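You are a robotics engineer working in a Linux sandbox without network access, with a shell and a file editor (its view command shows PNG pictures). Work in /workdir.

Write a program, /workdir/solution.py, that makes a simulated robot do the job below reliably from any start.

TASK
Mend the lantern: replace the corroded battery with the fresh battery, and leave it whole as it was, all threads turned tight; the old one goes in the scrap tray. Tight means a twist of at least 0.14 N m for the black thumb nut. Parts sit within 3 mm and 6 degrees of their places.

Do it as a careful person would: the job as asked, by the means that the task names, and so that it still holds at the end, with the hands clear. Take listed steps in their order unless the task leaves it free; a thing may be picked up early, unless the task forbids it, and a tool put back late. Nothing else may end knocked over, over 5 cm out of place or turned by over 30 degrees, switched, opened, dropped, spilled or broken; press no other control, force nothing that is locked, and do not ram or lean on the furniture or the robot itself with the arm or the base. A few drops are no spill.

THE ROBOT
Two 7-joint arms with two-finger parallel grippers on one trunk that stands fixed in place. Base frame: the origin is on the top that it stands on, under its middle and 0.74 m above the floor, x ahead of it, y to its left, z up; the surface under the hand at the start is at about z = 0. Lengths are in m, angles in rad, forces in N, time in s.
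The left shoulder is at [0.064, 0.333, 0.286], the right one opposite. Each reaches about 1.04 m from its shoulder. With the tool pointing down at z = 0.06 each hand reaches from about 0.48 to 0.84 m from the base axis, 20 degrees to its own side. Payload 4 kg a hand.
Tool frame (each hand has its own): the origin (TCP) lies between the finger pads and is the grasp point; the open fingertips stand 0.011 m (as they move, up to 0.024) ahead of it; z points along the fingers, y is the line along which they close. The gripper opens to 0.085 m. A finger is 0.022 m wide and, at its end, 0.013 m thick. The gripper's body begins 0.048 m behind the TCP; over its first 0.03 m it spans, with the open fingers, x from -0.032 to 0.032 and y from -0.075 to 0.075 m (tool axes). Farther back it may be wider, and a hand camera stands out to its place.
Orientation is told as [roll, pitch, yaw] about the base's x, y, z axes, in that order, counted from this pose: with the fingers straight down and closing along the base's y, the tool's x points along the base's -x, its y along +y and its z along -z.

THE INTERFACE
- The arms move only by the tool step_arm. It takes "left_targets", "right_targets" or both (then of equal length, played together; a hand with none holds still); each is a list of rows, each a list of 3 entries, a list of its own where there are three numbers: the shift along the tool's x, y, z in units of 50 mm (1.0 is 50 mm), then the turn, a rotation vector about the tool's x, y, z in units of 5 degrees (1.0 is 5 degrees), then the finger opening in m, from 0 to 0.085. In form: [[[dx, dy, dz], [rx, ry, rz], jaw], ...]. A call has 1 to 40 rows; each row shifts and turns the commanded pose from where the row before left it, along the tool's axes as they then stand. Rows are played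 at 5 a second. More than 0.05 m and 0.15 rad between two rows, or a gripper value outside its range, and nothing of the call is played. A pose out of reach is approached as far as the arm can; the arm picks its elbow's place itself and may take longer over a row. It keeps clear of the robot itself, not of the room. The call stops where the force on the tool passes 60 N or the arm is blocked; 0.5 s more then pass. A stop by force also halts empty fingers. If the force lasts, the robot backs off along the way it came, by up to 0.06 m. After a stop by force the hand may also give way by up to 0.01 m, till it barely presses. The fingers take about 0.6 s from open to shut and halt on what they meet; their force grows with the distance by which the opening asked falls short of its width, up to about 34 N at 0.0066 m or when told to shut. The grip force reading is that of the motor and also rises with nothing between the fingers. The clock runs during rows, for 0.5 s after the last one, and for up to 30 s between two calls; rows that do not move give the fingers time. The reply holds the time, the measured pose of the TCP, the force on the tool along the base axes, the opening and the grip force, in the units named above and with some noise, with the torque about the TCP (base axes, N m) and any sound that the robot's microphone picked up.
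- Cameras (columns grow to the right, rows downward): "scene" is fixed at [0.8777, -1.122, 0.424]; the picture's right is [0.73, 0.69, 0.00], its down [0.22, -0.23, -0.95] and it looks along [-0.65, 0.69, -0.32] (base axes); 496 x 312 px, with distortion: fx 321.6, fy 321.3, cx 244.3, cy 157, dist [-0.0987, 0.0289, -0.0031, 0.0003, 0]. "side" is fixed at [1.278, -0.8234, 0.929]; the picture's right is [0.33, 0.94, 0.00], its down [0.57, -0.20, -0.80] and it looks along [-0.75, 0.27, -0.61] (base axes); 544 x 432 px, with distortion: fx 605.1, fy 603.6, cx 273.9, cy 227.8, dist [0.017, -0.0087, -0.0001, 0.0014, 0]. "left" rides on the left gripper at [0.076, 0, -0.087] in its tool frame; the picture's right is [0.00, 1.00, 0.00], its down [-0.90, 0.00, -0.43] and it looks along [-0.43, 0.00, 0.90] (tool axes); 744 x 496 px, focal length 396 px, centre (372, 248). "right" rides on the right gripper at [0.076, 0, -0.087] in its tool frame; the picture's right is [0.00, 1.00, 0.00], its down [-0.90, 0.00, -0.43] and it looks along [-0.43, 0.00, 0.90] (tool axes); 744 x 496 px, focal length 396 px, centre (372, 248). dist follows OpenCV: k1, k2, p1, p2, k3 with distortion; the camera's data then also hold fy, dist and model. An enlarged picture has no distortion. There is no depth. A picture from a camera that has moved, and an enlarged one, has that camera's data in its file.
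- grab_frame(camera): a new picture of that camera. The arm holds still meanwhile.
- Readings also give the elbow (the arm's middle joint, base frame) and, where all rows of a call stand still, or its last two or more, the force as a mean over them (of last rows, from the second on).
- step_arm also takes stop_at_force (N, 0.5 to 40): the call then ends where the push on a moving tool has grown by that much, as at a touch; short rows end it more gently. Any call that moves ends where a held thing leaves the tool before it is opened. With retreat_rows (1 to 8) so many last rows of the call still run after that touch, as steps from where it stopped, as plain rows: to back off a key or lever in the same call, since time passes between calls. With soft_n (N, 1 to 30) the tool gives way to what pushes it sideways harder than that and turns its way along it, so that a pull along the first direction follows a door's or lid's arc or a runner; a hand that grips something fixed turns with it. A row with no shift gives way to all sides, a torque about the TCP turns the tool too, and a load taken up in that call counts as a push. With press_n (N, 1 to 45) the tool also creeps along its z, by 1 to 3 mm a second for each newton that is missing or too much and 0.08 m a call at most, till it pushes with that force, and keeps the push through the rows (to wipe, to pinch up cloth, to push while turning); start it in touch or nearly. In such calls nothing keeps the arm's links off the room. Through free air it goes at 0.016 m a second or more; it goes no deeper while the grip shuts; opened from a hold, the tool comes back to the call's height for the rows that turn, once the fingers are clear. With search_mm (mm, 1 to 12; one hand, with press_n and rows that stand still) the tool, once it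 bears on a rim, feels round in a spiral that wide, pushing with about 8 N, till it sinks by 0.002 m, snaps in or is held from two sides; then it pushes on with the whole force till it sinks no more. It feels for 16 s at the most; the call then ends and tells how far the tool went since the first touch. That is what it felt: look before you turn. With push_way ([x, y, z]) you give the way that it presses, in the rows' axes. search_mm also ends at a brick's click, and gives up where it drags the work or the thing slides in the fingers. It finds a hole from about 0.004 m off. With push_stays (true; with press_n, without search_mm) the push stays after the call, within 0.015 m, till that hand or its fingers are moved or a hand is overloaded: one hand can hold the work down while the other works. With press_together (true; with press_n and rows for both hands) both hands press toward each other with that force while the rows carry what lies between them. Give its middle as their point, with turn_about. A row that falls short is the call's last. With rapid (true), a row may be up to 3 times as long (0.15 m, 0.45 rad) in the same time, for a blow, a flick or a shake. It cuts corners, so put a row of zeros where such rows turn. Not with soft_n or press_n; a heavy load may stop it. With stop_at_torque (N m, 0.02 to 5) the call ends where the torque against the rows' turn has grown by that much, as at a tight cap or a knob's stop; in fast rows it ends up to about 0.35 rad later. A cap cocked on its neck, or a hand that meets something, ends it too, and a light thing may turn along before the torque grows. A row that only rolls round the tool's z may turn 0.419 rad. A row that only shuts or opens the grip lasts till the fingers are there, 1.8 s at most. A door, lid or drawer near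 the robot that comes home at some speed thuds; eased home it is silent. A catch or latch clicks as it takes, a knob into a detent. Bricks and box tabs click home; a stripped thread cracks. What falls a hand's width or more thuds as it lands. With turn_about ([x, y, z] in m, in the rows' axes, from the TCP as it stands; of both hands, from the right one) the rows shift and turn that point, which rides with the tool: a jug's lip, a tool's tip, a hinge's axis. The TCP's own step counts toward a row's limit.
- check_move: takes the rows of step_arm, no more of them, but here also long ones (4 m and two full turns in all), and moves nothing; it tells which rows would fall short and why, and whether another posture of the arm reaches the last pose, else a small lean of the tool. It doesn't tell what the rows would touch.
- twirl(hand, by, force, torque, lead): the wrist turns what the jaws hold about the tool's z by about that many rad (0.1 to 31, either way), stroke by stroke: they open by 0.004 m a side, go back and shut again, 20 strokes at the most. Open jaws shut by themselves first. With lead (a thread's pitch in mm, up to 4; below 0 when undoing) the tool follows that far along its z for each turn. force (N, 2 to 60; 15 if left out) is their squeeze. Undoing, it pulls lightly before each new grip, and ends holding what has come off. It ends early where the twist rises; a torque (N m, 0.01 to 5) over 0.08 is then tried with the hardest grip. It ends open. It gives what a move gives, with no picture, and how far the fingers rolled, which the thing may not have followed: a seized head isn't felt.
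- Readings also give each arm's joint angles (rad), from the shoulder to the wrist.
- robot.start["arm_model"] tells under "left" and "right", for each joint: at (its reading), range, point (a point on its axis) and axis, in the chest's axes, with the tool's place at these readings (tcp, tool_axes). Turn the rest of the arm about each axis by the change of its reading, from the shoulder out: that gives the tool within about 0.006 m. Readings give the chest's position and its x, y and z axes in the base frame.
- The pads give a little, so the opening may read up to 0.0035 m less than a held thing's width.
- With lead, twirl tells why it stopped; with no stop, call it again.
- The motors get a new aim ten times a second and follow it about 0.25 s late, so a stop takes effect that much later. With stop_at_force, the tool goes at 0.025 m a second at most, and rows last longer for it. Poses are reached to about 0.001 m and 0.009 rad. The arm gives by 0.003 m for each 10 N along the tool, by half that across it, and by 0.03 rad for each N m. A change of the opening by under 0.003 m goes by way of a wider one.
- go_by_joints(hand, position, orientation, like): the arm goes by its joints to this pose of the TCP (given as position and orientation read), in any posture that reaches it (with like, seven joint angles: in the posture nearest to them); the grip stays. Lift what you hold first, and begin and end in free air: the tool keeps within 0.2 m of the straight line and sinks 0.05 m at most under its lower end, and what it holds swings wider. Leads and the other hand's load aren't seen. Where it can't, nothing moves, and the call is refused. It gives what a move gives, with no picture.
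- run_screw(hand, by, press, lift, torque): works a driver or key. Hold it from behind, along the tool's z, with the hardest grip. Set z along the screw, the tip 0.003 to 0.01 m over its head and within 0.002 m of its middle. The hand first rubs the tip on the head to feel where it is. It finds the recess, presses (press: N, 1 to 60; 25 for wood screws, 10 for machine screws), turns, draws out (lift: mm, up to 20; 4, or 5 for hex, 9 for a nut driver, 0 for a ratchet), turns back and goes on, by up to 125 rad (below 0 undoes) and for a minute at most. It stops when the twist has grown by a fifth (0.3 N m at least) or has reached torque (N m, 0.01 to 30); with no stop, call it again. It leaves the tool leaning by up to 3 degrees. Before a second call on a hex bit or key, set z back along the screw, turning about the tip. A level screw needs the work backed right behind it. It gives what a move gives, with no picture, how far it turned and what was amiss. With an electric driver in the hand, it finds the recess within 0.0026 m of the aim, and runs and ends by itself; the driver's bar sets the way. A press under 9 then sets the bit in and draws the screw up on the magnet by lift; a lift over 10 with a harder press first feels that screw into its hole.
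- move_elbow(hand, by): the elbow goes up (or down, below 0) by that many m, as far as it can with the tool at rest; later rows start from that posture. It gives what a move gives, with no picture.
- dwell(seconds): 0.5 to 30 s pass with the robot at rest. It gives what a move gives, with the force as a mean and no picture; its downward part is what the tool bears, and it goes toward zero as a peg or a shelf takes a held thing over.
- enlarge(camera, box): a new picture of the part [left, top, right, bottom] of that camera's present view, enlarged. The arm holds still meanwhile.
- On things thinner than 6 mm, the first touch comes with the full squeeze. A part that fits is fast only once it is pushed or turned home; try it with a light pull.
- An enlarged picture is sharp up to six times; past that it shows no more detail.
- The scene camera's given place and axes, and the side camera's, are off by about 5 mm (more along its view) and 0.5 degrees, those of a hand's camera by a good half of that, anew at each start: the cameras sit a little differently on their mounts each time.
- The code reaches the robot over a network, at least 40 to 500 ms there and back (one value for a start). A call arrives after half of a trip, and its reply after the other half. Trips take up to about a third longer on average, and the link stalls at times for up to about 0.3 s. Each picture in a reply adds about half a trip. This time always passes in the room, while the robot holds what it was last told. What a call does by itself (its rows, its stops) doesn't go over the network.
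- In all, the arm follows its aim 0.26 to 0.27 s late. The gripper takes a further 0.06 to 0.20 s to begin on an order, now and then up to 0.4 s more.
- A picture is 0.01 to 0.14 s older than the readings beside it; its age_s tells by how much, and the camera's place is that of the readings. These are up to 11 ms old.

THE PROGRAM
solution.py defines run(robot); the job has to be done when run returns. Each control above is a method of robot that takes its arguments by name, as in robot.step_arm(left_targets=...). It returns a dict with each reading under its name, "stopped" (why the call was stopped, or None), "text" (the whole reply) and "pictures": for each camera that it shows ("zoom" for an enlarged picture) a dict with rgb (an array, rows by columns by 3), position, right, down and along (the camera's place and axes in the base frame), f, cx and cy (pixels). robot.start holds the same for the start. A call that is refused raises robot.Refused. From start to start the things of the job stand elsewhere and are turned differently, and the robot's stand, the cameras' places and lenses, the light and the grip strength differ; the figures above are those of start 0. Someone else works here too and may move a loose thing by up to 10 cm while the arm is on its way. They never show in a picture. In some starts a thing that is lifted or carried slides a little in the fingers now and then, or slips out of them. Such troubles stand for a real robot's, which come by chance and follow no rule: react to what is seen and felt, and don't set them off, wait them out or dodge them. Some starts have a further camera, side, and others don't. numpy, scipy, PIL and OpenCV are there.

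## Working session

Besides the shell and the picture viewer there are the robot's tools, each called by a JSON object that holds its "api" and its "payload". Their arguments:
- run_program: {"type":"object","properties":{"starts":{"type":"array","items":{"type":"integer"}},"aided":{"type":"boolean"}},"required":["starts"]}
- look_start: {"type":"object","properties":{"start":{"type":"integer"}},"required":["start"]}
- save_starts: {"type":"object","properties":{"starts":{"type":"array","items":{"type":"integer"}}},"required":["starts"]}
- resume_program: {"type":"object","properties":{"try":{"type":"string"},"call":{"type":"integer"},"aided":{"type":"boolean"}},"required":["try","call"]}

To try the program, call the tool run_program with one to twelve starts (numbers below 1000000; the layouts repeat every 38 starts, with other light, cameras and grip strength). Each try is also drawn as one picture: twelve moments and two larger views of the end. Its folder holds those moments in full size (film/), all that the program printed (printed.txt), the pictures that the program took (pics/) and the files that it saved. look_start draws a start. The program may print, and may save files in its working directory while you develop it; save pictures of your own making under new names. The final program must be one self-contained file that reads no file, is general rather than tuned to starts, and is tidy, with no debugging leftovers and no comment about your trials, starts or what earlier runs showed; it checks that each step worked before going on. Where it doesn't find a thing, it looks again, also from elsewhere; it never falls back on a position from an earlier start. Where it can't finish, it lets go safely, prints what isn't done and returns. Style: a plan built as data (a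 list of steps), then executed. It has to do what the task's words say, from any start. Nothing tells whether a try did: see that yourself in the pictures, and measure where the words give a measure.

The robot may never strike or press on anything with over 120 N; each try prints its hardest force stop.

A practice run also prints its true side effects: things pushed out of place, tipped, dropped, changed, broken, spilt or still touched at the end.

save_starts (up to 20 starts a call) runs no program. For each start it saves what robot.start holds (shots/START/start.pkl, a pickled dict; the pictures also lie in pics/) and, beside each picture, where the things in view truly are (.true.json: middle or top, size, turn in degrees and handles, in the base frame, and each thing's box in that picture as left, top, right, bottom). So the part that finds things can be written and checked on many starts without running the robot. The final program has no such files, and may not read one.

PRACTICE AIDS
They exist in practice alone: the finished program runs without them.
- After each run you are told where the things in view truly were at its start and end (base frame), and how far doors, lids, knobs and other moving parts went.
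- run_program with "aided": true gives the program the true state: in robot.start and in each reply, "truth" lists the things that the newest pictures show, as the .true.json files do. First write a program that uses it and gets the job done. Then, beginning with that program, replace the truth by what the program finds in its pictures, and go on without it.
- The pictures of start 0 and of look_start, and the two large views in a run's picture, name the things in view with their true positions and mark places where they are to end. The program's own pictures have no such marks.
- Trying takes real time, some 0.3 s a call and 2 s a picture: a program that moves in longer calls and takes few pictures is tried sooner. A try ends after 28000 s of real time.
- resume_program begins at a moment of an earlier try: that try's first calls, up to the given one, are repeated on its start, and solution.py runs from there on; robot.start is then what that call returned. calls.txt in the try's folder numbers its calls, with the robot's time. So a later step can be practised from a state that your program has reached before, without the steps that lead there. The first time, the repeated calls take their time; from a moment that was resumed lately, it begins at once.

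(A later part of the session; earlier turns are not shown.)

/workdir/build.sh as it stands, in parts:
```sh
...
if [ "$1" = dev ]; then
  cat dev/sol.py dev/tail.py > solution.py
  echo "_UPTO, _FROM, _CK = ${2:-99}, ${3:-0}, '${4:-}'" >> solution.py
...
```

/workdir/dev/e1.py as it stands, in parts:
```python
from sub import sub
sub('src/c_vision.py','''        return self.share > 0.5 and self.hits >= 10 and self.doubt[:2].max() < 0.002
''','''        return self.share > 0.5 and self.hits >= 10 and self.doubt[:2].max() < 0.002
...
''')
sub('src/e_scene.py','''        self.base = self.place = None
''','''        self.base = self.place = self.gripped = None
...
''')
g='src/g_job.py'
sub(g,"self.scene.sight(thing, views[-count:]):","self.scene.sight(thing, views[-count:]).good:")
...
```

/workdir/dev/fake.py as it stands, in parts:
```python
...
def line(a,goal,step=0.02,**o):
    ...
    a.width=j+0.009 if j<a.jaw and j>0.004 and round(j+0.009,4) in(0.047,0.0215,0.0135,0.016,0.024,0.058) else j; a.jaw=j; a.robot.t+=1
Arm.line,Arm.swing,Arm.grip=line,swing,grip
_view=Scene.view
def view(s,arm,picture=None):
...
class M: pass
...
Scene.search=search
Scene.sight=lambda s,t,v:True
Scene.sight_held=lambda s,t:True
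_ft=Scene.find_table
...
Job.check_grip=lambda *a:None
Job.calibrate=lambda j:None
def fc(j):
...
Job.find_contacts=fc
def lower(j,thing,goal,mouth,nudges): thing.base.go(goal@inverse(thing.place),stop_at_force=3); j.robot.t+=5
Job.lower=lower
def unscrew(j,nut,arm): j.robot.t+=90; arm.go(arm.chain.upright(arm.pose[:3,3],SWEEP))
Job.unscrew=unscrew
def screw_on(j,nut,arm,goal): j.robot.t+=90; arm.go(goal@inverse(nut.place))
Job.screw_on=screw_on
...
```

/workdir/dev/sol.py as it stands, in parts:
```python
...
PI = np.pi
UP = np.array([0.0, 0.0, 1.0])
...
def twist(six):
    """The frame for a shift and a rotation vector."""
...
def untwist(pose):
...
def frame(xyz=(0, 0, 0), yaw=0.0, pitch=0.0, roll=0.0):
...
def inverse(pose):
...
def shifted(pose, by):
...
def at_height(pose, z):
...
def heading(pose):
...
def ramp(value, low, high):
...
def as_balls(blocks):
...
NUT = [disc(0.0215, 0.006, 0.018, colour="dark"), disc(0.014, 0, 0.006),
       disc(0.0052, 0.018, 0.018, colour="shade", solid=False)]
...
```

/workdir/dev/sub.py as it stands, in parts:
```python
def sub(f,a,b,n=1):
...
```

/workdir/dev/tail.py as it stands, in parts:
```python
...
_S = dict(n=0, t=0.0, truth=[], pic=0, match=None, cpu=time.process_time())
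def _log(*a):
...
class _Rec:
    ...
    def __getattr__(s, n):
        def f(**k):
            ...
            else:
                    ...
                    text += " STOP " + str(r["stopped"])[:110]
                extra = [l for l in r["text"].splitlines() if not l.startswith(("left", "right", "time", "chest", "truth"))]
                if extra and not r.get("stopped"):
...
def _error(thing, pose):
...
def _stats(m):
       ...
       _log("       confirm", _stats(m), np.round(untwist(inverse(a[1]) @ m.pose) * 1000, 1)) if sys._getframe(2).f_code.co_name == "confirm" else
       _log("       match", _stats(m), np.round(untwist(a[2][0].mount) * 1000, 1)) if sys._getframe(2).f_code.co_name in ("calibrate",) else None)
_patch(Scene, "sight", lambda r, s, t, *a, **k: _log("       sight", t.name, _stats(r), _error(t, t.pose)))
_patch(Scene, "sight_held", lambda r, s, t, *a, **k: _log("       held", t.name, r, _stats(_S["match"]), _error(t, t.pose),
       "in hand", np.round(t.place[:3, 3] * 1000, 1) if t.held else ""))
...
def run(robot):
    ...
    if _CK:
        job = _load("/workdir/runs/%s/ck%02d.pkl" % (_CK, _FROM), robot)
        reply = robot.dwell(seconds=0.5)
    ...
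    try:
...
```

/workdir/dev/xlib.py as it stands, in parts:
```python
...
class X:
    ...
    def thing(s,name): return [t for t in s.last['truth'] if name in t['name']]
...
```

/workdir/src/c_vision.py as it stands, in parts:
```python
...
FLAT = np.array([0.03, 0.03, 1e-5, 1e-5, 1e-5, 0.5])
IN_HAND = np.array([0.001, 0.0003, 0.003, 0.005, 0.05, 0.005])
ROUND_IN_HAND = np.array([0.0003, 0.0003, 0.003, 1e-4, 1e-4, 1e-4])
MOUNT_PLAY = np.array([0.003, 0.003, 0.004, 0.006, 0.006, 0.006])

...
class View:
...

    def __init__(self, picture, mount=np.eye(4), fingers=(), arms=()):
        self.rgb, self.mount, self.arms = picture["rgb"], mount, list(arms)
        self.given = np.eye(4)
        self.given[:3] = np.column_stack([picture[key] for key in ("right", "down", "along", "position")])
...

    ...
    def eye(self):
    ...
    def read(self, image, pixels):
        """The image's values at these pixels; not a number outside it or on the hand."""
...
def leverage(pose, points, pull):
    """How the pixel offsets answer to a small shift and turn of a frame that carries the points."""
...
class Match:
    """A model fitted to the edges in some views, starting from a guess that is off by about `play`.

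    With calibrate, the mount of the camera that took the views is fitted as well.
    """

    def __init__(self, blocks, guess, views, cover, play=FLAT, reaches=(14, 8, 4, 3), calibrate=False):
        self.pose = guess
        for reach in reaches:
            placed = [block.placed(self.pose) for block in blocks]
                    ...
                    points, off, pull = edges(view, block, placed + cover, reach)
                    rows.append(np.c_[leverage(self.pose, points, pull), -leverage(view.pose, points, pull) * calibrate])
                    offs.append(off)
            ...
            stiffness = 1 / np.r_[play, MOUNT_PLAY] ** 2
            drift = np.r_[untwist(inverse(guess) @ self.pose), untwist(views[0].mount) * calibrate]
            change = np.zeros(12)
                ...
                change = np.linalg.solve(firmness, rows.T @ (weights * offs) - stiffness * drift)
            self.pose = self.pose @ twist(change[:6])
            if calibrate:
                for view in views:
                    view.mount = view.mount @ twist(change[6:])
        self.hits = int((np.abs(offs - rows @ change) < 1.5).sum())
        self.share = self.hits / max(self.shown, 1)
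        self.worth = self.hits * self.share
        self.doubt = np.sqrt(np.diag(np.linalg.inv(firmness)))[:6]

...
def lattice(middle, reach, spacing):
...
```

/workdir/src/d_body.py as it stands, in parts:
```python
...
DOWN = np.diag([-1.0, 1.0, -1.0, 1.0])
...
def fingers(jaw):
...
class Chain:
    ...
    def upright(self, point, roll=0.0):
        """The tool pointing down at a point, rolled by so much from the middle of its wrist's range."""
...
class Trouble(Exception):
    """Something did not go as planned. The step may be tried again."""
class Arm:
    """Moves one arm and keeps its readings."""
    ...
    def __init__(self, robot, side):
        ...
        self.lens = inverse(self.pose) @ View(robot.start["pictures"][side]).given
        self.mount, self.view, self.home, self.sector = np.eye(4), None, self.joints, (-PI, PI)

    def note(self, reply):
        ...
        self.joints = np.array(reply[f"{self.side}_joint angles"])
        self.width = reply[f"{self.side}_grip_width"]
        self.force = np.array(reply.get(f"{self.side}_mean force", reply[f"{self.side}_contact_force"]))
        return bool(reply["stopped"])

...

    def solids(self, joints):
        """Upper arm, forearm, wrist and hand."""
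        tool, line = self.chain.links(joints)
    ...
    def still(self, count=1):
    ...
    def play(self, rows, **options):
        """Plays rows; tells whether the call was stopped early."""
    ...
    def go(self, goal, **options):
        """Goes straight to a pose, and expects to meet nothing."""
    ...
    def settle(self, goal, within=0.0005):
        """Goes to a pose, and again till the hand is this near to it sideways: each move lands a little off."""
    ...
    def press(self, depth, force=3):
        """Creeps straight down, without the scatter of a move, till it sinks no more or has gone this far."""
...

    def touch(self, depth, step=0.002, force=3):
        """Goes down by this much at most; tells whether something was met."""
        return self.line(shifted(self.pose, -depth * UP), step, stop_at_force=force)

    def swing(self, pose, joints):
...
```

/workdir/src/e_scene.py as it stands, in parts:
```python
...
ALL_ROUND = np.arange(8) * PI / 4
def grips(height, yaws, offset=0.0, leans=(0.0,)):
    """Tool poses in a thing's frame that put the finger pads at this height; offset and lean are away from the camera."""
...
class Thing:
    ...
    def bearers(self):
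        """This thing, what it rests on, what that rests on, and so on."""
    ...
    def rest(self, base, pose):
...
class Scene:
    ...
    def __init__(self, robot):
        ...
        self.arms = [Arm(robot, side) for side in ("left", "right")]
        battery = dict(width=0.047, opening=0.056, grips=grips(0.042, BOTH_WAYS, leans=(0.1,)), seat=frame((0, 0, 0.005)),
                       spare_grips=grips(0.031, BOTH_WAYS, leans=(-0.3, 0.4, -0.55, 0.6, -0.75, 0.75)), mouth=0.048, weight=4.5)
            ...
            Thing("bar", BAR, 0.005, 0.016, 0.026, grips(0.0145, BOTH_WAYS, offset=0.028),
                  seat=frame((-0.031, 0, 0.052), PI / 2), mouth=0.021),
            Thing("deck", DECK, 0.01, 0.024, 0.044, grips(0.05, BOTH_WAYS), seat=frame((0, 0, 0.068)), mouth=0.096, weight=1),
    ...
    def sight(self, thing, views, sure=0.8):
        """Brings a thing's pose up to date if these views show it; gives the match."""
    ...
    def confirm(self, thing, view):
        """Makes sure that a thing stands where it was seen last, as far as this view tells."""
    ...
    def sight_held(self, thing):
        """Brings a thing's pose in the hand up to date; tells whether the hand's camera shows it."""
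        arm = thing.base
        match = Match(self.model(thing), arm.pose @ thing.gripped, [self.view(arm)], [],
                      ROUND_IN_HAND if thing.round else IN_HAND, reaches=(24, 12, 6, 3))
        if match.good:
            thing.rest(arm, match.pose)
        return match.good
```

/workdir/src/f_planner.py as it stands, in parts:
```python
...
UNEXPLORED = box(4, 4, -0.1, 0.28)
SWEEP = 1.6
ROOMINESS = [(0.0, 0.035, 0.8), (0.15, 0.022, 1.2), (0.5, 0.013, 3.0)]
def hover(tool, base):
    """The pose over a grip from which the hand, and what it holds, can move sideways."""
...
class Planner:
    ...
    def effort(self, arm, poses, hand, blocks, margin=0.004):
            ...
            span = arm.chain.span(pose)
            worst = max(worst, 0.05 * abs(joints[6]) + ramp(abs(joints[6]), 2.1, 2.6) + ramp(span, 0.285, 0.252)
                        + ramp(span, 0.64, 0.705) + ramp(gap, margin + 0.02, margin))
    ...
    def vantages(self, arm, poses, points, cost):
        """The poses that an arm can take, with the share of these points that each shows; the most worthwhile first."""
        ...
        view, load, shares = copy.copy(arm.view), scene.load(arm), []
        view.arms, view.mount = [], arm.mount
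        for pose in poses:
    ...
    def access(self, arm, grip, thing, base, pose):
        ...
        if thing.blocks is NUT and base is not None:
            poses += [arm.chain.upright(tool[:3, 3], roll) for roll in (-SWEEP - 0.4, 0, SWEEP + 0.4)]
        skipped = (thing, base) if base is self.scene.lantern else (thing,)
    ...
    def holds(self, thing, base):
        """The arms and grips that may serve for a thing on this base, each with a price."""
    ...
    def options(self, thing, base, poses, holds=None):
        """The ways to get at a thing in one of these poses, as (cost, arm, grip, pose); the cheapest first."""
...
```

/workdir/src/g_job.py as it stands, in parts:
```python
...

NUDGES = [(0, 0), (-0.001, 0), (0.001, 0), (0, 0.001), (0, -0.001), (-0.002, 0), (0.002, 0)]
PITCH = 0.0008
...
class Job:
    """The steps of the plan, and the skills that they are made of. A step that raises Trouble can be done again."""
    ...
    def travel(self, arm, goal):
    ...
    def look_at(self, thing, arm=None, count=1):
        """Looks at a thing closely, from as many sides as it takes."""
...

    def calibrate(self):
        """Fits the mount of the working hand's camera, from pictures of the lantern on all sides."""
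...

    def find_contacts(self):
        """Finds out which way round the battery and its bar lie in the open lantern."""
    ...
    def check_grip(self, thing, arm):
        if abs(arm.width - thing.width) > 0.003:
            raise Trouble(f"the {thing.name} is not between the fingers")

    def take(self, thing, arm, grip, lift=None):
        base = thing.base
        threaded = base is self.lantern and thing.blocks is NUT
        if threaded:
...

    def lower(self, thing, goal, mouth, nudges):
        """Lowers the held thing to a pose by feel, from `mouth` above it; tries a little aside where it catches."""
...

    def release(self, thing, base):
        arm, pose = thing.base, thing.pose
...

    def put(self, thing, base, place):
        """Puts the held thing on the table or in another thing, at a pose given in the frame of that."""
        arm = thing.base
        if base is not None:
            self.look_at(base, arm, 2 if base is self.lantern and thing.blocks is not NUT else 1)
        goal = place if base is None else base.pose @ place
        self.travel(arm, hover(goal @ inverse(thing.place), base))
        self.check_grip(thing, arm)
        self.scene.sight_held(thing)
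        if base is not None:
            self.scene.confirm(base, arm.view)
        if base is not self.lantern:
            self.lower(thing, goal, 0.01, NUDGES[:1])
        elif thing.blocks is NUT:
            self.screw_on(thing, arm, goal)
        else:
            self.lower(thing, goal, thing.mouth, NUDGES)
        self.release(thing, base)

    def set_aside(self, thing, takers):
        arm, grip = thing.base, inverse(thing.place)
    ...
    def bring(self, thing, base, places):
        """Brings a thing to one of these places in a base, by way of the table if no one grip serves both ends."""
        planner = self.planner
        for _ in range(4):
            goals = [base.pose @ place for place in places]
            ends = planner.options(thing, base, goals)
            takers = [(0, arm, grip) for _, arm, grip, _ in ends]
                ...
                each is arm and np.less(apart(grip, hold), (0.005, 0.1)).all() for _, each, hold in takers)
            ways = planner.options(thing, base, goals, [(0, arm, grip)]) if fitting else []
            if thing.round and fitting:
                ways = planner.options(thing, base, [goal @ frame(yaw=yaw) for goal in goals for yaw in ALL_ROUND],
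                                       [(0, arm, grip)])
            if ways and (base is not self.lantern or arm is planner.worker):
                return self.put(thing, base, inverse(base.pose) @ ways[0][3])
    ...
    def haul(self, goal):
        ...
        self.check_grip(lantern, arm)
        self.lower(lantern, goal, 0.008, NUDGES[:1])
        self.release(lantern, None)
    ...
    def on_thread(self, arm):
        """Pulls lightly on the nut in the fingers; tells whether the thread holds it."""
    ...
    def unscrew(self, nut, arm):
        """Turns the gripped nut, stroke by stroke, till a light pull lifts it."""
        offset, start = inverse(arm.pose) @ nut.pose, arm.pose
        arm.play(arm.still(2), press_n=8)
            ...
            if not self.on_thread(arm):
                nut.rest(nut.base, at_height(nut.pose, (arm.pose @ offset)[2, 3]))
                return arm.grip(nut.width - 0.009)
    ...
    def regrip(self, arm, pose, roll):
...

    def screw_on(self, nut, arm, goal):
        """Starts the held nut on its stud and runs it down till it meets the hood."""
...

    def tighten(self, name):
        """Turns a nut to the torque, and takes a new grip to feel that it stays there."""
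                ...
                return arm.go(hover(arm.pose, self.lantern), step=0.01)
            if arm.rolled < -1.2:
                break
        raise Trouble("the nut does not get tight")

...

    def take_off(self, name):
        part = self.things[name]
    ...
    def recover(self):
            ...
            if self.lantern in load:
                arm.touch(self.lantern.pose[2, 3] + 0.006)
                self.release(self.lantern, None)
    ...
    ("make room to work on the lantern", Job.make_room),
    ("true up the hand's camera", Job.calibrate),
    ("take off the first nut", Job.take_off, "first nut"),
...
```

```bash
cd /workdir/dev; cat > e2.py <<'EOF'
from sub import sub
v='src/c_vision.py'
sub(v,'''IN_HAND = np.array([0.001, 0.0003, 0.003, 0.005, 0.05, 0.005])
ROUND_IN_HAND = np.array([0.0003, 0.0003, 0.003, 1e-4, 1e-4, 1e-4])
''','''IN_HAND = np.array([0.001, 0.0003, 0.003, 0.005, 0.05, 0.05])
ROUND_IN_HAND = np.array([0.0005, 0.0003, 0.003, 1e-4, 1e-4, 1e-4])
''')
sub(v,'''    def __init__(self, picture, mount=np.eye(4), fingers=(), arms=()):
        self.rgb, self.mount, self.arms = picture["rgb"], mount, list(arms)
''','''    def __init__(self, picture, mount=None, fingers=(), arms=()):
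        self.rgb, self.arms = picture["rgb"], list(arms)
        self.trued, self.mount = mount is not None, np.eye(4) if mount is None else mount
''')
sub(v,'''    With calibrate, the mount of the camera that took the views is fitted as well.
    """

    def __init__(self, blocks, guess, views, cover, play=FLAT, reaches=(14, 8, 4, 3), calibrate=False):
        self.pose = guess
''','''    If the camera that took the views has not been trued up, its mount is fitted as well.
    """

    def __init__(self, blocks, guess, views, cover, play=FLAT, reaches=(14, 8, 4, 3)):
        views, loose = [copy.copy(view) for view in views], not views[0].trued
        self.pose, self.mount = guess, views[0].mount
''')
sub(v,"-leverage(view.pose, points, pull) * calibrate])","-leverage(view.pose, points, pull) * loose])")
sub(v,"untwist(views[0].mount) * calibrate]","untwist(self.mount) * loose]")
sub(v,'''            self.pose = self.pose @ twist(change[:6])
            if calibrate:
                for view in views:
                    view.mount = view.mount @ twist(change[6:])
''','''            self.pose, self.mount = self.pose @ twist(change[:6]), self.mount @ twist(change[6:])
            for view in views:
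                view.mount = view.mount @ twist(change[6:])
''')
sub(v,"np.linalg.inv(firmness)))[:6]","np.linalg.inv(firmness[:6, :6])))")
b='src/d_body.py'
sub(b,"self.mount, self.view, self.home, self.sector = np.eye(4), None, self.joints, (-PI, PI)","self.mount, self.view, self.home, self.sector = None, None, self.joints, (-PI, PI)")
sub(b,'''        self.width = reply[f"{self.side}_grip_width"]
''','''        self.width, self.squeeze = reply[f"{self.side}_grip_width"], reply[f"{self.side}_finger_force"]
''')
sub(b,'''    def solids(self, joints):
''','''    def holds(self, width):
        return abs(self.width - width) < 0.003 and self.squeeze > 10

    def solids(self, joints):
''')
sub(b,'''    def touch(self, depth, step=0.002, force=3):
        """Goes down by this much at most; tells whether something was met."""
        return self.line(shifted(self.pose, -depth * UP), step, stop_at_force=force)
''','''    def feel_round(self):
        """Presses down and feels in a spiral for a way in."""
        self.play(self.still(2), press_n=5, search_mm=4, push_way=(-self.pose[2, :3]).tolist())

    def touch(self, depth, force=3):
        """Goes slowly down by this much at most; tells whether something was met."""
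        return self.line(shifted(self.pose, -depth * UP), 0.002, stop_at_force=force)
''')
s='src/e_scene.py'
sub(s,"seat=frame((0, 0, 0.005)),","seat=frame((-0.001, 0, 0.005)),")
sub(s,"frame((-0.031, 0, 0.052), PI / 2)","frame((-0.0315, 0, 0.052), PI / 2)")
sub(s,'''        """Brings a thing's pose in the hand up to date; tells whether the hand's camera shows it."""
        arm = thing.base
        match = Match(self.model(thing), arm.pose @ thing.gripped, [self.view(arm)], [],
                      ROUND_IN_HAND if thing.round else IN_HAND, reaches=(24, 12, 6, 3))
        if match.good:
            thing.rest(arm, match.pose)
        return match.good
''','''        """Brings a thing's pose in the hand up to date: it may have slid down in the fingers."""
        arm = thing.base
        view, model, best = self.view(arm), self.model(thing), None
        for slide in (0, 0.006, 0.012, 0.018):
            match = Match(model, shifted(arm.pose @ thing.gripped, -slide * UP), [view], [],
                          ROUND_IN_HAND if thing.round else IN_HAND, reaches=(14, 8, 4, 3))
            if best is None or match.worth > 1.15 * best.worth:
                best = match
            if best.share > 0.85:
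                break
        if best.good:
            thing.rest(arm, best.pose)
        return best
''')
p='src/f_planner.py'
sub(p,"SWEEP = 1.6","SWEEP = 2.1")
sub(p,"view.arms, view.mount = [], arm.mount","view.arms = []")
sub(p,"for roll in (-SWEEP - 0.4, 0, SWEEP + 0.4)]","for roll in np.linspace(-SWEEP, SWEEP, 5)]")
sub(p,"ramp(abs(joints[6]), 2.1, 2.6)","ramp(abs(joints[6]), 2.15, 2.6)")
g='src/g_job.py'
s=open('/workdir/'+g).read()
def cut(a,b,new):
    global s
    i=s.index(a); j=s.index(b,i); s=s[:i]+new+s[j:]
cut('NUDGES =','PITCH','NUDGES = [(0, 0), (-0.0015, 0), (0.0015, 0)]\n')
cut('    def calibrate(self):','    def find_contacts','''    def calibrate(self, arm, thing):
        """Fits the mount of a hand's camera, from pictures of a thing on all sides."""
        model, views, arm.mount = self.scene.model(thing), [], None
        middle, top = thing.pose[:3, 3], as_balls(model)[:, 2].max()
        for roll, rise in ((-2.1, 0.08), (-0.7, 0.16), (0.7, 0.08), (2.1, 0.16)):
            poses = [arm.chain.upright(spot + (top + rise) * UP, roll) for spot in lattice(middle, 0.09, 0.03)]
            for share, pose in itertools.islice(self.planner.vantages(
                    arm, poses, middle[None] + top * UP, lambda pose: np.linalg.norm(pose[:2, 3] - middle[:2])), 1):
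                if share:
                    self.travel(arm, pose)
                    views.append(self.scene.view(arm))
        match = len(views) > 1 and Match(model, thing.pose, views, self.scene.solids(thing), reaches=(24, 14, 8, 4, 3, 3))
        if not match or match.share < 0.7:
            self.look_at(thing)
            raise Trouble(f"the pictures of the {thing.name} do not agree")
        thing.rest(thing.base, match.pose)
        arm.mount = match.mount

''')
s=s.replace('''        if abs(arm.width - thing.width) > 0.003:
            raise Trouble(f"the {thing.name} is not''','''        if not arm.holds(thing.width):
            raise Trouble(f"the {thing.name} is not''')
s=s.replace('''        base = thing.base
        threaded =''','''        if arm.mount is None:
            self.calibrate(arm, thing.bearers[-1])
        base = thing.base
        threaded =''')
cut('    def lower(self','    def release','''    def set_down(self, thing, goal):
        """Lowers the held thing by feel till it stands; it may hang lower in the fingers than it seems."""
        arm = thing.base
        above = shifted(goal, min(thing.pose[2, 3] - goal[2, 3], 0.03) * UP)
        arm.go(above @ inverse(thing.place), step=0.005, stop_at_force=3)
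        met = arm.touch(thing.pose[2, 3] - goal[2, 3] + 0.01)
        self.check_grip(thing, arm)
        if not met or thing.pose[2, 3] > goal[2, 3] + 0.022:
            raise Trouble(f"the {thing.name} does not come to stand")

    def insert(self, thing):
        """Lets the held part sink into its seat; feels round for the way in where it catches."""
        arm, goal = thing.base, self.lantern.pose @ thing.seat
        if thing.round:
            goal = frame(goal[:3, 3], heading(thing.pose))
        arm.go(shifted(goal, (thing.mouth + 0.005) * UP) @ inverse(thing.place), step=0.005, stop_at_force=3)
        self.scene.sight_held(thing)
        for nudge in NUDGES:
            self.scene.confirm(self.lantern, arm.view)
            arm.settle(goal @ frame((*nudge, thing.mouth)) @ inverse(thing.place))
            arm.press(thing.mouth + 0.003)
            for feel in (False, True):
                if feel:
                    arm.feel_round()
                    arm.press(thing.pose[2, 3] - goal[2, 3] + 0.003)
                self.check_grip(thing, arm)
                if thing.pose[2, 3] - goal[2, 3] > 0.0025:
                    self.scene.sight_held(thing)
                if abs(thing.pose[2, 3] - goal[2, 3]) < 0.0025 and arm.force[2] > 1.5 - thing.weight:
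                    return
        raise Trouble(f"the {thing.name} does not go down to its place")

''')
cut('    def put(self','    def set_aside','''    def put(self, thing, base, place):
        """Puts the held thing on the table or in another thing, at a pose given in the frame of that."""
        arm, goal = thing.base, place if base is None else base.pose @ place
        self.travel(arm, hover(goal @ inverse(thing.place), base))
        self.check_grip(thing, arm)
        self.scene.sight_held(thing)
        if base is not None:
            self.scene.confirm(base, arm.view)
        if base is not self.lantern:
            self.set_down(thing, goal)
        elif thing.blocks is NUT:
            self.screw_on(thing, arm)
        else:
            self.insert(thing)
        self.release(thing, base)

''')
s=s.replace('''        planner = self.planner
        for _ in range(4):
            goals''','''        planner = self.planner
        self.look_at(base, planner.worker if base is self.lantern else None)
        for _ in range(4):
            goals''')
s=s.replace('''            ways = planner.options(thing, base, goals, [(0, arm, grip)]) if fitting else []
            if thing.round and fitting:
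                ways = planner.options(thing, base, [goal @ frame(yaw=yaw) for goal in goals for yaw in ALL_ROUND],
                                       [(0, arm, grip)])
''','''            if thing.blocks is NUT:
                goals = [frame(goal[:3, 3], heading(arm.chain.upright(goal[:3, 3], SWEEP) @ thing.place)) for goal in goals]
            elif thing.round:
                goals = [goal @ frame(yaw=yaw) for goal in goals for yaw in ALL_ROUND]
            ways = planner.options(thing, base, goals, [(0, arm, grip)]) if fitting else []
''')
s=s.replace("self.lower(lantern, goal, 0.008, NUDGES[:1])","self.set_down(lantern, goal)")
s=s.replace("offset, start = inverse(arm.pose) @ nut.pose, arm.pose","offset, start = inverse(arm.pose) @ nut.pose, arm.pose")
s=s.replace("nut.rest(nut.base, at_height(nut.pose, (arm.pose @ offset)[2, 3]))","nut.rest(nut.base, shifted(arm.pose, (0, 0, -offset[2, 3])) @ DOWN)")
cut('    def screw_on(self','    def tighten','''    def screw_on(self, nut, arm):
        """Starts the held nut on its stud and runs it down till it meets the hood."""
        arm.go(at_height(arm.pose, nut.seat[2, 3] + nut.mouth + 0.005 + nut.place[2, 3]), step=0.005, stop_at_force=3)
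        self.scene.sight_held(nut)
        self.scene.sight(self.lantern, [arm.view])
        seat = (self.lantern.pose @ nut.seat)[:3, 3]
        arm.settle(frame(seat + nut.mouth * UP, heading(nut.pose)) @ inverse(nut.place))
        arm.press(nut.mouth + 0.003, 4)
        if nut.pose[2, 3] > seat[2] + 0.0055:
            arm.feel_round()
        self.check_grip(nut, arm)
        arm.play(arm.roll(-2 * SWEEP, 0.2), press_n=4)
        if not self.on_thread(arm):
            raise Trouble("the nut did not take the thread")
        nut.rest(self.lantern, self.lantern.pose @ nut.seat)
        self.run_down(nut, arm, 0.0045)
        nut.rest(arm, nut.pose)

    def run_down(self, nut, arm, gap):
        """Turns a nut that has about this far to go, stroke by stroke, till the twist rises."""
        lowest = at_height(arm.pose, (nut.pose @ nut.grips[0])[2, 3])
        for stroke in range(20):
            self.regrip(arm, shifted(lowest, max(gap - stroke * PITCH * SWEEP / PI, 0) * UP), SWEEP)
            stopped = arm.play(arm.still() + arm.roll(-2 * SWEEP), stop_at_torque=0.12)
            self.check_grip(nut, arm)
            if stopped:
                return
        raise Trouble("the nut does not come down on the hood")

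''')
s=s.replace('''            if arm.rolled < -1.2:
                break
''','''            if not stopped:
                self.run_down(nut, arm, 0.002)
                self.regrip(arm, at_height(arm.pose, (nut.pose @ grip)[2, 3]), 1.0)
''')
s=s.replace('''    def take_off(self, name):''','''    def true_up(self):
        self.calibrate(self.planner.worker, self.lantern)

    def take_off(self, name):''')
s=s.replace("Job.calibrate),","Job.true_up),")
s=s.replace('''                if abs(arm.width - thing.width) > 0.003:
                    thing.rest''','''                if not arm.holds(thing.width):
                    thing.rest''')
s=s.replace("arm.touch(self.lantern.pose[2, 3] + 0.006)","arm.touch(self.lantern.pose[2, 3] + 0.01)")
open('/workdir/'+g,'w').write(s)
t='dev/tail.py'
sub(t,'''_log("       held", t.name, r, _stats(_S["match"]), _error(t, t.pose),''','''_log("       held", t.name, r.good, _stats(r), _error(t, t.pose),''')
sub(t,"np.round(untwist(a[2][0].mount) * 1000, 1))","np.round(untwist(m.mount) * 1000, 1))")
sub(t,'''("left", "right", "time", "chest", "truth")''','''("left", "right", "time", "chest", "truth", "head")''')
f='dev/fake.py'
sub(f,"Scene.sight=lambda s,t,v:True\nScene.sight_held=lambda s,t:True","M.good=True; M.absent=False\nScene.sight=lambda s,t,v:M\nScene.sight_held=lambda s,t:M\nScene.confirm=lambda *a:None")
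sub(f,"Job.calibrate=lambda j:None","""class FM:
    def __init__(s,model,pose,views,*a,**k): s.pose=pose; s.mount=np.eye(4); s.share=1
_cal=Job.calibrate
def cal(j,arm,thing):
    old,sol.Match=sol.Match,FM; p=j.robot.pics
    try: _cal(j,arm,thing)
    finally: sol.Match=old; j.notes.append('cal%d'%(j.robot.pics-p))
Job.calibrate=cal""")
sub(f,"def lower(j,thing,goal,mouth,nudges): thing.base.go(goal@inverse(thing.place),stop_at_force=3); j.robot.t+=5\nJob.lower=lower",
"def lower(j,thing,goal): thing.base.go(goal@inverse(thing.place),stop_at_force=3); j.robot.t+=5\nJob.set_down=lower\nJob.insert=lambda j,t:lower(j,t,frame((j.lantern.pose@t.seat)[:3,3],heading(t.pose)))")
sub(f,"def screw_on(j,nut,arm,goal): j.robot.t+=90; arm.go(goal@inverse(nut.place))","def screw_on(j,nut,arm): j.robot.t+=90; j.insert(nut)")
sub(f,"Arm.line,Arm.swing,Arm.grip=line,swing,grip","Arm.line,Arm.swing,Arm.grip=line,swing,grip\nArm.holds=lambda a,w:True")
EOF
python e2.py; cd ..; ./build.sh dev; cd dev; timeout 560 python -u fake.py "[13,15,16,18,21,22,25,28,35,36,37,12]" 2>&1 | cut -c1-260
```

```text
15 OK t=1399 pics 92 cpu 32 7 cal4 W=r d0.06 r0.27 cal4 fir>r(0.49,-0.36) sec>r(0.39,-0.53) hoo>r(0.61,-0.33) glo>r(0.31,-0.58) dec>r(0.11,0.12) bar>r(0.59,-0.46) 
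13 OK t=1458 pics 90 cpu 42 5 cal4 W=r d0.08 r0.27 cal4 fir>r(0.48,-0.40) sec>r(0.56,-0.35) hoo>r(0.11,0.12) glo>r(0.53,-0.10) dec>r(-0.22,-0.03) bar>r(0.46,-0.00) 
18 OK t=1341 pics 90 cpu 25 5 cal4 W=r d0.06 r0.27 cal4 fir>r(0.44,-0.28) sec>r(0.46,-0.35) hoo>r(0.24,0.05) glo>r(0.39,-0.35) dec>r(0.06,0.12) bar>r(0.39,-0.48) 
21 OK t=1326 pics 90 cpu 28 5 cal4 W=r d0.07 r0.25 cal4 fir>r(0.46,-0.25) sec>r(0.51,-0.30) hoo>r(0.51,-0.48) glo>r(0.53,-0.23) dec>r(0.43,-0.65) bar>r(0.56,-0.33) 
22 OK t=1418 pics 90 cpu 36 5 cal4 W=r d0.10 r0.26 cal4 fir>r(0.46,-0.28) sec>r(0.54,-0.28) hoo>r(0.06,0.14) glo>r(0.36,-0.48) dec>r(-0.21,-0.03) bar>r(0.16,-0.01) 
(16, 99, None) CRASH [('scrap', 1504), ('bring', 1370), ('first_grip', 1018), ('parking', 1056), ('<genexpr>', 1056), ('access', 996), ('effort', 887), ('posture', 881)] TimeoutError()
25 OK t=1509 pics 93 cpu 44 5 cal4 W=l d0.00 r0.52 cal4 fir>l(0.41,0.08) sec>l(-0.21,0.03) hoo>l(-0.29,0.11) glo>l(-0.01,-0.12) dec>l(-0.36,0.26) bar>l(0.39,0.13) cor>l(0.29,-0.24) 
28 OK t=1404 pics 89 cpu 25 4 cal4 W=r d0.04 r0.25 cal4 fir>r(0.51,-0.38) sec>r(0.16,0.04) hoo>r(0.06,0.12) glo>r(0.48,-0.46) dec>r(-0.22,-0.03) bar>r(0.58,-0.31) 
35 OK t=1415 pics 93 cpu 32 5 cal4 W=r d0.08 r0.26 cal4 fir>r(0.44,-0.20) sec>r(0.49,-0.25) hoo>r(0.09,0.12) glo>r(0.46,-0.33) dec>r(0.59,-0.33) bar>r(0.39,-0.30) fre>r(0.46,-0.45) 
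36 OK t=1465 pics 94 cpu 31 6 cal4 W=r d0.04 r0.27 cal4 fir>r(0.41,-0.23) sec>r(0.18,0.04) hoo>r(0.06,0.14) glo>r(0.43,-0.31) dec>r(-0.22,-0.03) bar>r(0.53,-0.36) fre>r(0.33,-0.61) 
12 OK t=1394 pics 90 cpu 22 5 cal4 W=r d0.04 r0.26 cal4 fir>r(0.23,0.02) sec>r(0.18,0.07) hoo>r(0.06,0.12) glo>r(0.56,-0.31) dec>r(-0.22,-0.03) bar>r(0.36,-0.26) 
37 OK t=1414 pics 92 cpu 34 7 cal4 W=r d0.11 r0.27 cal4 fir>r(0.31,-0.63) sec>r(0.39,-0.36) hoo>r(0.24,0.02) glo>r(0.54,-0.58) dec>r(0.09,0.12) bar>r(0.44,-0.01) 
```

```bash
cd /workdir; ls; wc -l src/*.py; cat src/a_geometry.py src/b_things.py
```

```text
build.sh
dev
lay.py
lg.sh
mont.py
ov.py
ov.txt
pics
runs
shots
solution.py
src
start0
tile.py
  202 src/a_geometry.py
   28 src/b_things.py
  219 src/c_vision.py
  215 src/d_body.py
  177 src/e_scene.py
  259 src/f_planner.py
  481 src/g_job.py
 1581 total
"""Mend the lantern: swap its corroded battery for the fresh one and close it up tight again."""
import copy
import heapq
import itertools
from functools import lru_cache

import cv2
import numpy as np
from scipy.spatial.transform import Rotation

PI = np.pi
UP = np.array([0.0, 0.0, 1.0])


# ---------------------------------------------------------------- frames and solids

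def twist(six):
    """The frame for a shift and a rotation vector."""
    pose = np.eye(4)
    pose[:3, :3] = cv2.Rodrigues(np.array(six[3:], float))[0]
    pose[:3, 3] = six[:3]
    return pose


def untwist(pose):
    return np.r_[pose[:3, 3], Rotation.from_matrix(pose[:3, :3]).as_rotvec()]


def frame(xyz=(0, 0, 0), yaw=0.0, pitch=0.0, roll=0.0):
    return twist([*xyz, 0, 0, yaw]) @ twist([0, 0, 0, 0, pitch, 0]) @ twist([0, 0, 0, roll, 0, 0])


def inverse(pose):
    back = np.eye(4)
    back[:3, :3] = pose[:3, :3].T
    back[:3, 3] = -pose[:3, 3] @ pose[:3, :3]
    return back


def carry(pose, points):
    return np.asarray(points, float) @ pose[:3, :3].T + pose[:3, 3]


def shifted(pose, by):
    moved = pose.copy()
    moved[:3, 3] += by
    return moved


def at_height(pose, z):
    return shifted(pose, UP * (z - pose[2, 3]))


def heading(pose):
    return np.arctan2(pose[1, 0], pose[0, 0])


def wrap(angle):
    return (angle + PI) % (2 * PI) - PI


def apart(one, other):
    """Distance and angle between two frames."""
    gap = untwist(inverse(one) @ other)
    return np.linalg.norm(gap[:3]), np.linalg.norm(gap[3:])


def between(one, other, share):
    """The frame that lies this share of the way from one frame to the other."""
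    return one @ twist(share * untwist(inverse(one) @ other))


def ramp(value, low, high):
    return np.clip((value - low) / (high - low), 0, 1)


class Block:
    """A box whose upright edges may be rounded, up to a cylinder.

    Its outline is looked for in pictures if it has a colour, drawn in by `taper` at the foot.
    A solid block stops hands, an opaque one hides things.
    """

    def __init__(self, pose, size, corner=0.0, colour=None, taper=0.0, solid=True, opaque=None):
        self.pose, self.half, self.corner = pose, np.array(size, float) / 2, corner
        self.colour, self.taper, self.solid = colour, taper, solid
        self.opaque = solid if opaque is None else opaque
        self.bounds = pose[:3, 3] + np.outer((-1, 1), np.abs(pose[:3, :3]) @ self.half)

    def placed(self, pose):
        return Block(pose @ self.pose, 2 * self.half, self.corner, self.colour, self.taper, self.solid, self.opaque)

    def local(self, points):
        return (points - self.pose[:3, 3]) @ self.pose[:3, :3]

    def ring(self, count):
        """Points spread evenly round the block at half its height, and the outward directions there (own axes)."""
        steps = np.linspace(0, PI / 2, 9)
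        corners = [(self.half[:2] - self.corner) * signs + self.corner * np.array([np.cos(a), np.sin(a)])
                   for quarter, signs in enumerate([(1, 1), (-1, 1), (-1, -1), (1, -1)])
                   for a in steps + quarter * PI / 2]
        corners = np.array(corners + corners[:1])
        sides = np.diff(corners, axis=0)
        lengths = np.linalg.norm(sides, axis=1)
        ends = np.cumsum(lengths)
        along = (np.arange(count) + 0.5) / count * ends[-1]
        side = np.searchsorted(ends, along)
        way = sides[side] / lengths[side, None]
        points = corners[side + 1] - way * (ends[side] - along)[:, None]
        return np.c_[points, np.zeros(count)], np.c_[way[:, 1], -way[:, 0], np.zeros(count)]

    def grid(self, spacing):
        """Points all through the block."""
        lines = [np.linspace(-h, h, int(2 * h / spacing) + 2) for h in self.half]
        points = np.stack(np.meshgrid(*lines), -1).reshape(-1, 3)
        if self.corner >= self.half[:2].max():
            points[:, :2] /= np.maximum(np.hypot(*points.T[:2]) / self.corner, 1)[:, None]
        return carry(self.pose, points)

    def distance(self, points):
        out = np.abs(self.local(points)) - self.half
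        x, y = out[..., 0] + self.corner, out[..., 1] + self.corner
        side = np.hypot(np.maximum(x, 0), np.maximum(y, 0)) + np.minimum(np.maximum(x, y), 0) - self.corner
        z = out[..., 2]
        return np.hypot(np.maximum(side, 0), np.maximum(z, 0)) + np.minimum(np.maximum(side, z), 0)

    def entry(self, eye, points, grow=0.0):
        """How far along each way from the eye to a point this block is entered: 0 to 1, or infinity."""
        start = self.local(eye)
        way = self.local(points) - start
        way = np.where(np.abs(way) < 1e-9, 1e-9, way)
        half = np.maximum(self.half + grow, 1e-5)
        one, other = (-half - start) / way, (half - start) / way
        first, last = np.minimum(one, other).max(-1), np.maximum(one, other).min(-1)
        if self.corner >= self.half[:2].max():
            a = (way[..., :2] ** 2).sum(-1)
            b = (way[..., :2] * start[..., :2]).sum(-1)
            square = b * b - a * ((start[..., :2] ** 2).sum(-1) - half[0] ** 2)
            root = np.sqrt(np.maximum(square, 0))
            first = np.maximum(first, (-b - root) / a)
            last = np.where(square > 0, np.minimum(last, (root - b) / a), -1.0)
        return np.where((first < last) & (last > 0) & (first < 1), np.maximum(first, 0), np.inf)


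def box(length, width, low, high, x=0.0, y=0.0, **kind):
    return Block(frame((x, y, (low + high) / 2)), (length, width, high - low), **kind)


def disc(diameter, low, high, x=0.0, y=0.0, **kind):
    return box(diameter, diameter, low, high, x, y, corner=diameter / 2, **kind)


def rod(start, end, radius):
    start, end = np.asarray(start, float), np.asarray(end, float)
    way = end - start
    pose = frame((start + end) / 2, np.arctan2(way[1], way[0]), np.arctan2(np.hypot(*way[:2]), way[2]))
    return Block(pose, (2 * radius, 2 * radius, np.linalg.norm(way)), corner=radius)


def open_box(length, width, height, wall, floor, corner, **look):
    """A box that is open at the top: its outline, floor and four walls."""
    return ([box(length, width, 0, height, corner=corner, solid=False, **look),
             box(length - corner, width - corner, 0, floor)]
            + [box(wall, width - corner, 0, height, x=side * (length - wall) / 2) for side in (-1, 1)]
            + [box(length - corner, wall, 0, height, y=side * (width - wall) / 2) for side in (-1, 1)])


def near(blocks, points, within):
    """The numbers of the blocks that may come this near to the box round the points."""
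    bounds = np.reshape([block.bounds for block in blocks], (-1, 2, 3))
    return np.flatnonzero(((bounds[:, 0] < points.max(0) + within) & (bounds[:, 1] > points.min(0) - within)).all(1))


def hidden(blocks, eye, points, grow=0.0):
    covered = np.zeros(len(points), bool)
    for index in near(blocks, np.vstack([points, eye]), grow):
        if blocks[index].opaque:
            covered |= blocks[index].entry(eye, points, grow) < 1
    return covered


def gaps(blocks, balls):
    """The gap between each block and the nearest of these balls (x, y, z, radius); wide gaps count as 0.07 m."""
    found = np.full(len(blocks), 0.07)
    for group in (balls[balls[:, 3] > 0], balls[balls[:, 3] == 0]):
        for index in near(blocks, group[:, :3], 0.07 + group[:, 3].max()) if len(group) else ():
            if blocks[index].solid:
                found[index] = (blocks[index].distance(group[:, :3]) - group[:, 3]).min(initial=found[index])
    return found


def clearance(blocks, balls):
    return gaps(blocks, balls).min(initial=0.07)


def as_balls(blocks):
    points = np.vstack([block.grid(0.02) for block in blocks if block.solid])
    return np.c_[points, np.zeros(len(points))]


def moved_balls(pose, balls):
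    return np.c_[carry(pose, balls[:, :3]), balls[:, 3]]


# ---------------------------------------------------------------- the things of the job

STUD = 0.064
LANTERN = (open_box(0.1542, 0.0994, 0.068, 0.0035, 0.005, 0.01, colour="red", taper=0.004)
           + [disc(0.008, 0, 0.159, x=side * STUD) for side in (-1, 1)])
HOOD = ([box(0.156, 0.1, 0.009, 0.015, colour="red"), disc(0.066, 0, 0.009),
         box(0.057, 0.013, 0.035, 0.044, corner=0.002, colour="dark")]
        + [box(0.008, 0.013, 0.015, 0.035, x=side * 0.0245) for side in (-1, 1)])
DECK = [box(0.156, 0.1, 0.0005, 0.004, colour="light"), disc(0.068, 0.004, 0.01), disc(0.024, 0.004, 0.066)]
GLOBE = [disc(0.0525, 0, 0.07, colour="shade", taper=-0.003, solid=False), disc(0.058, 0, 0.07, opaque=False),
         disc(0.0525, 0.07, 0.07, colour="shade", solid=False), disc(0.0585, 0.07, 0.07, colour="glint", solid=False)]
NUT = [disc(0.0215, 0.006, 0.018, colour="dark"), disc(0.014, 0, 0.006),
       disc(0.0052, 0.018, 0.018, colour="shade", solid=False)]
BAR = [box(0.086, 0.016, 0, 0.014, colour="yellow", taper=0.0005)]
POLES = [box(0.0145, 0.0145, 0.047, 0.047, x=0.0407, y=y, colour=colour, solid=False)
         for y, colour in ((-0.0133, "red"), (0.0133, "blue"))]
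FRESH = [box(0.102, 0.0465, 0, 0.047, corner=0.002, colour="dark")] + POLES
CORRODED = [box(0.102, 0.0465, 0, 0.047, corner=0.002, colour="any")] + POLES
TRAY = open_box(0.169, 0.129, 0.032, 0.003, 0.004, 0.01, colour="blue", taper=0.002)
EASEL = frame((0, 0, 0.044), roll=PI / 3)
LEAFLET = [box(0.107, 0.069, 0, 0, colour="red", solid=False).placed(EASEL),
           box(0.42, 0.3, -0.005, 0, x=-0.137, y=0.103, colour="paper", solid=False, opaque=True).placed(EASEL),
           box(0.435, 0.3, -0.005, 0, x=-0.137, y=0.103, opaque=False).placed(EASEL),
           box(0.42, 0.13, 0, 0.004, x=-0.137, y=0.106), box(0.34, 0.06, 0, 0.13, x=-0.137, y=0.11)]
TABLE = [box(1.4, 0.74, -0.001, 0, colour="light", solid=False)]
WALL = box(4, 0.2, -0.74, 1.5, y=0.47, opaque=False)
```

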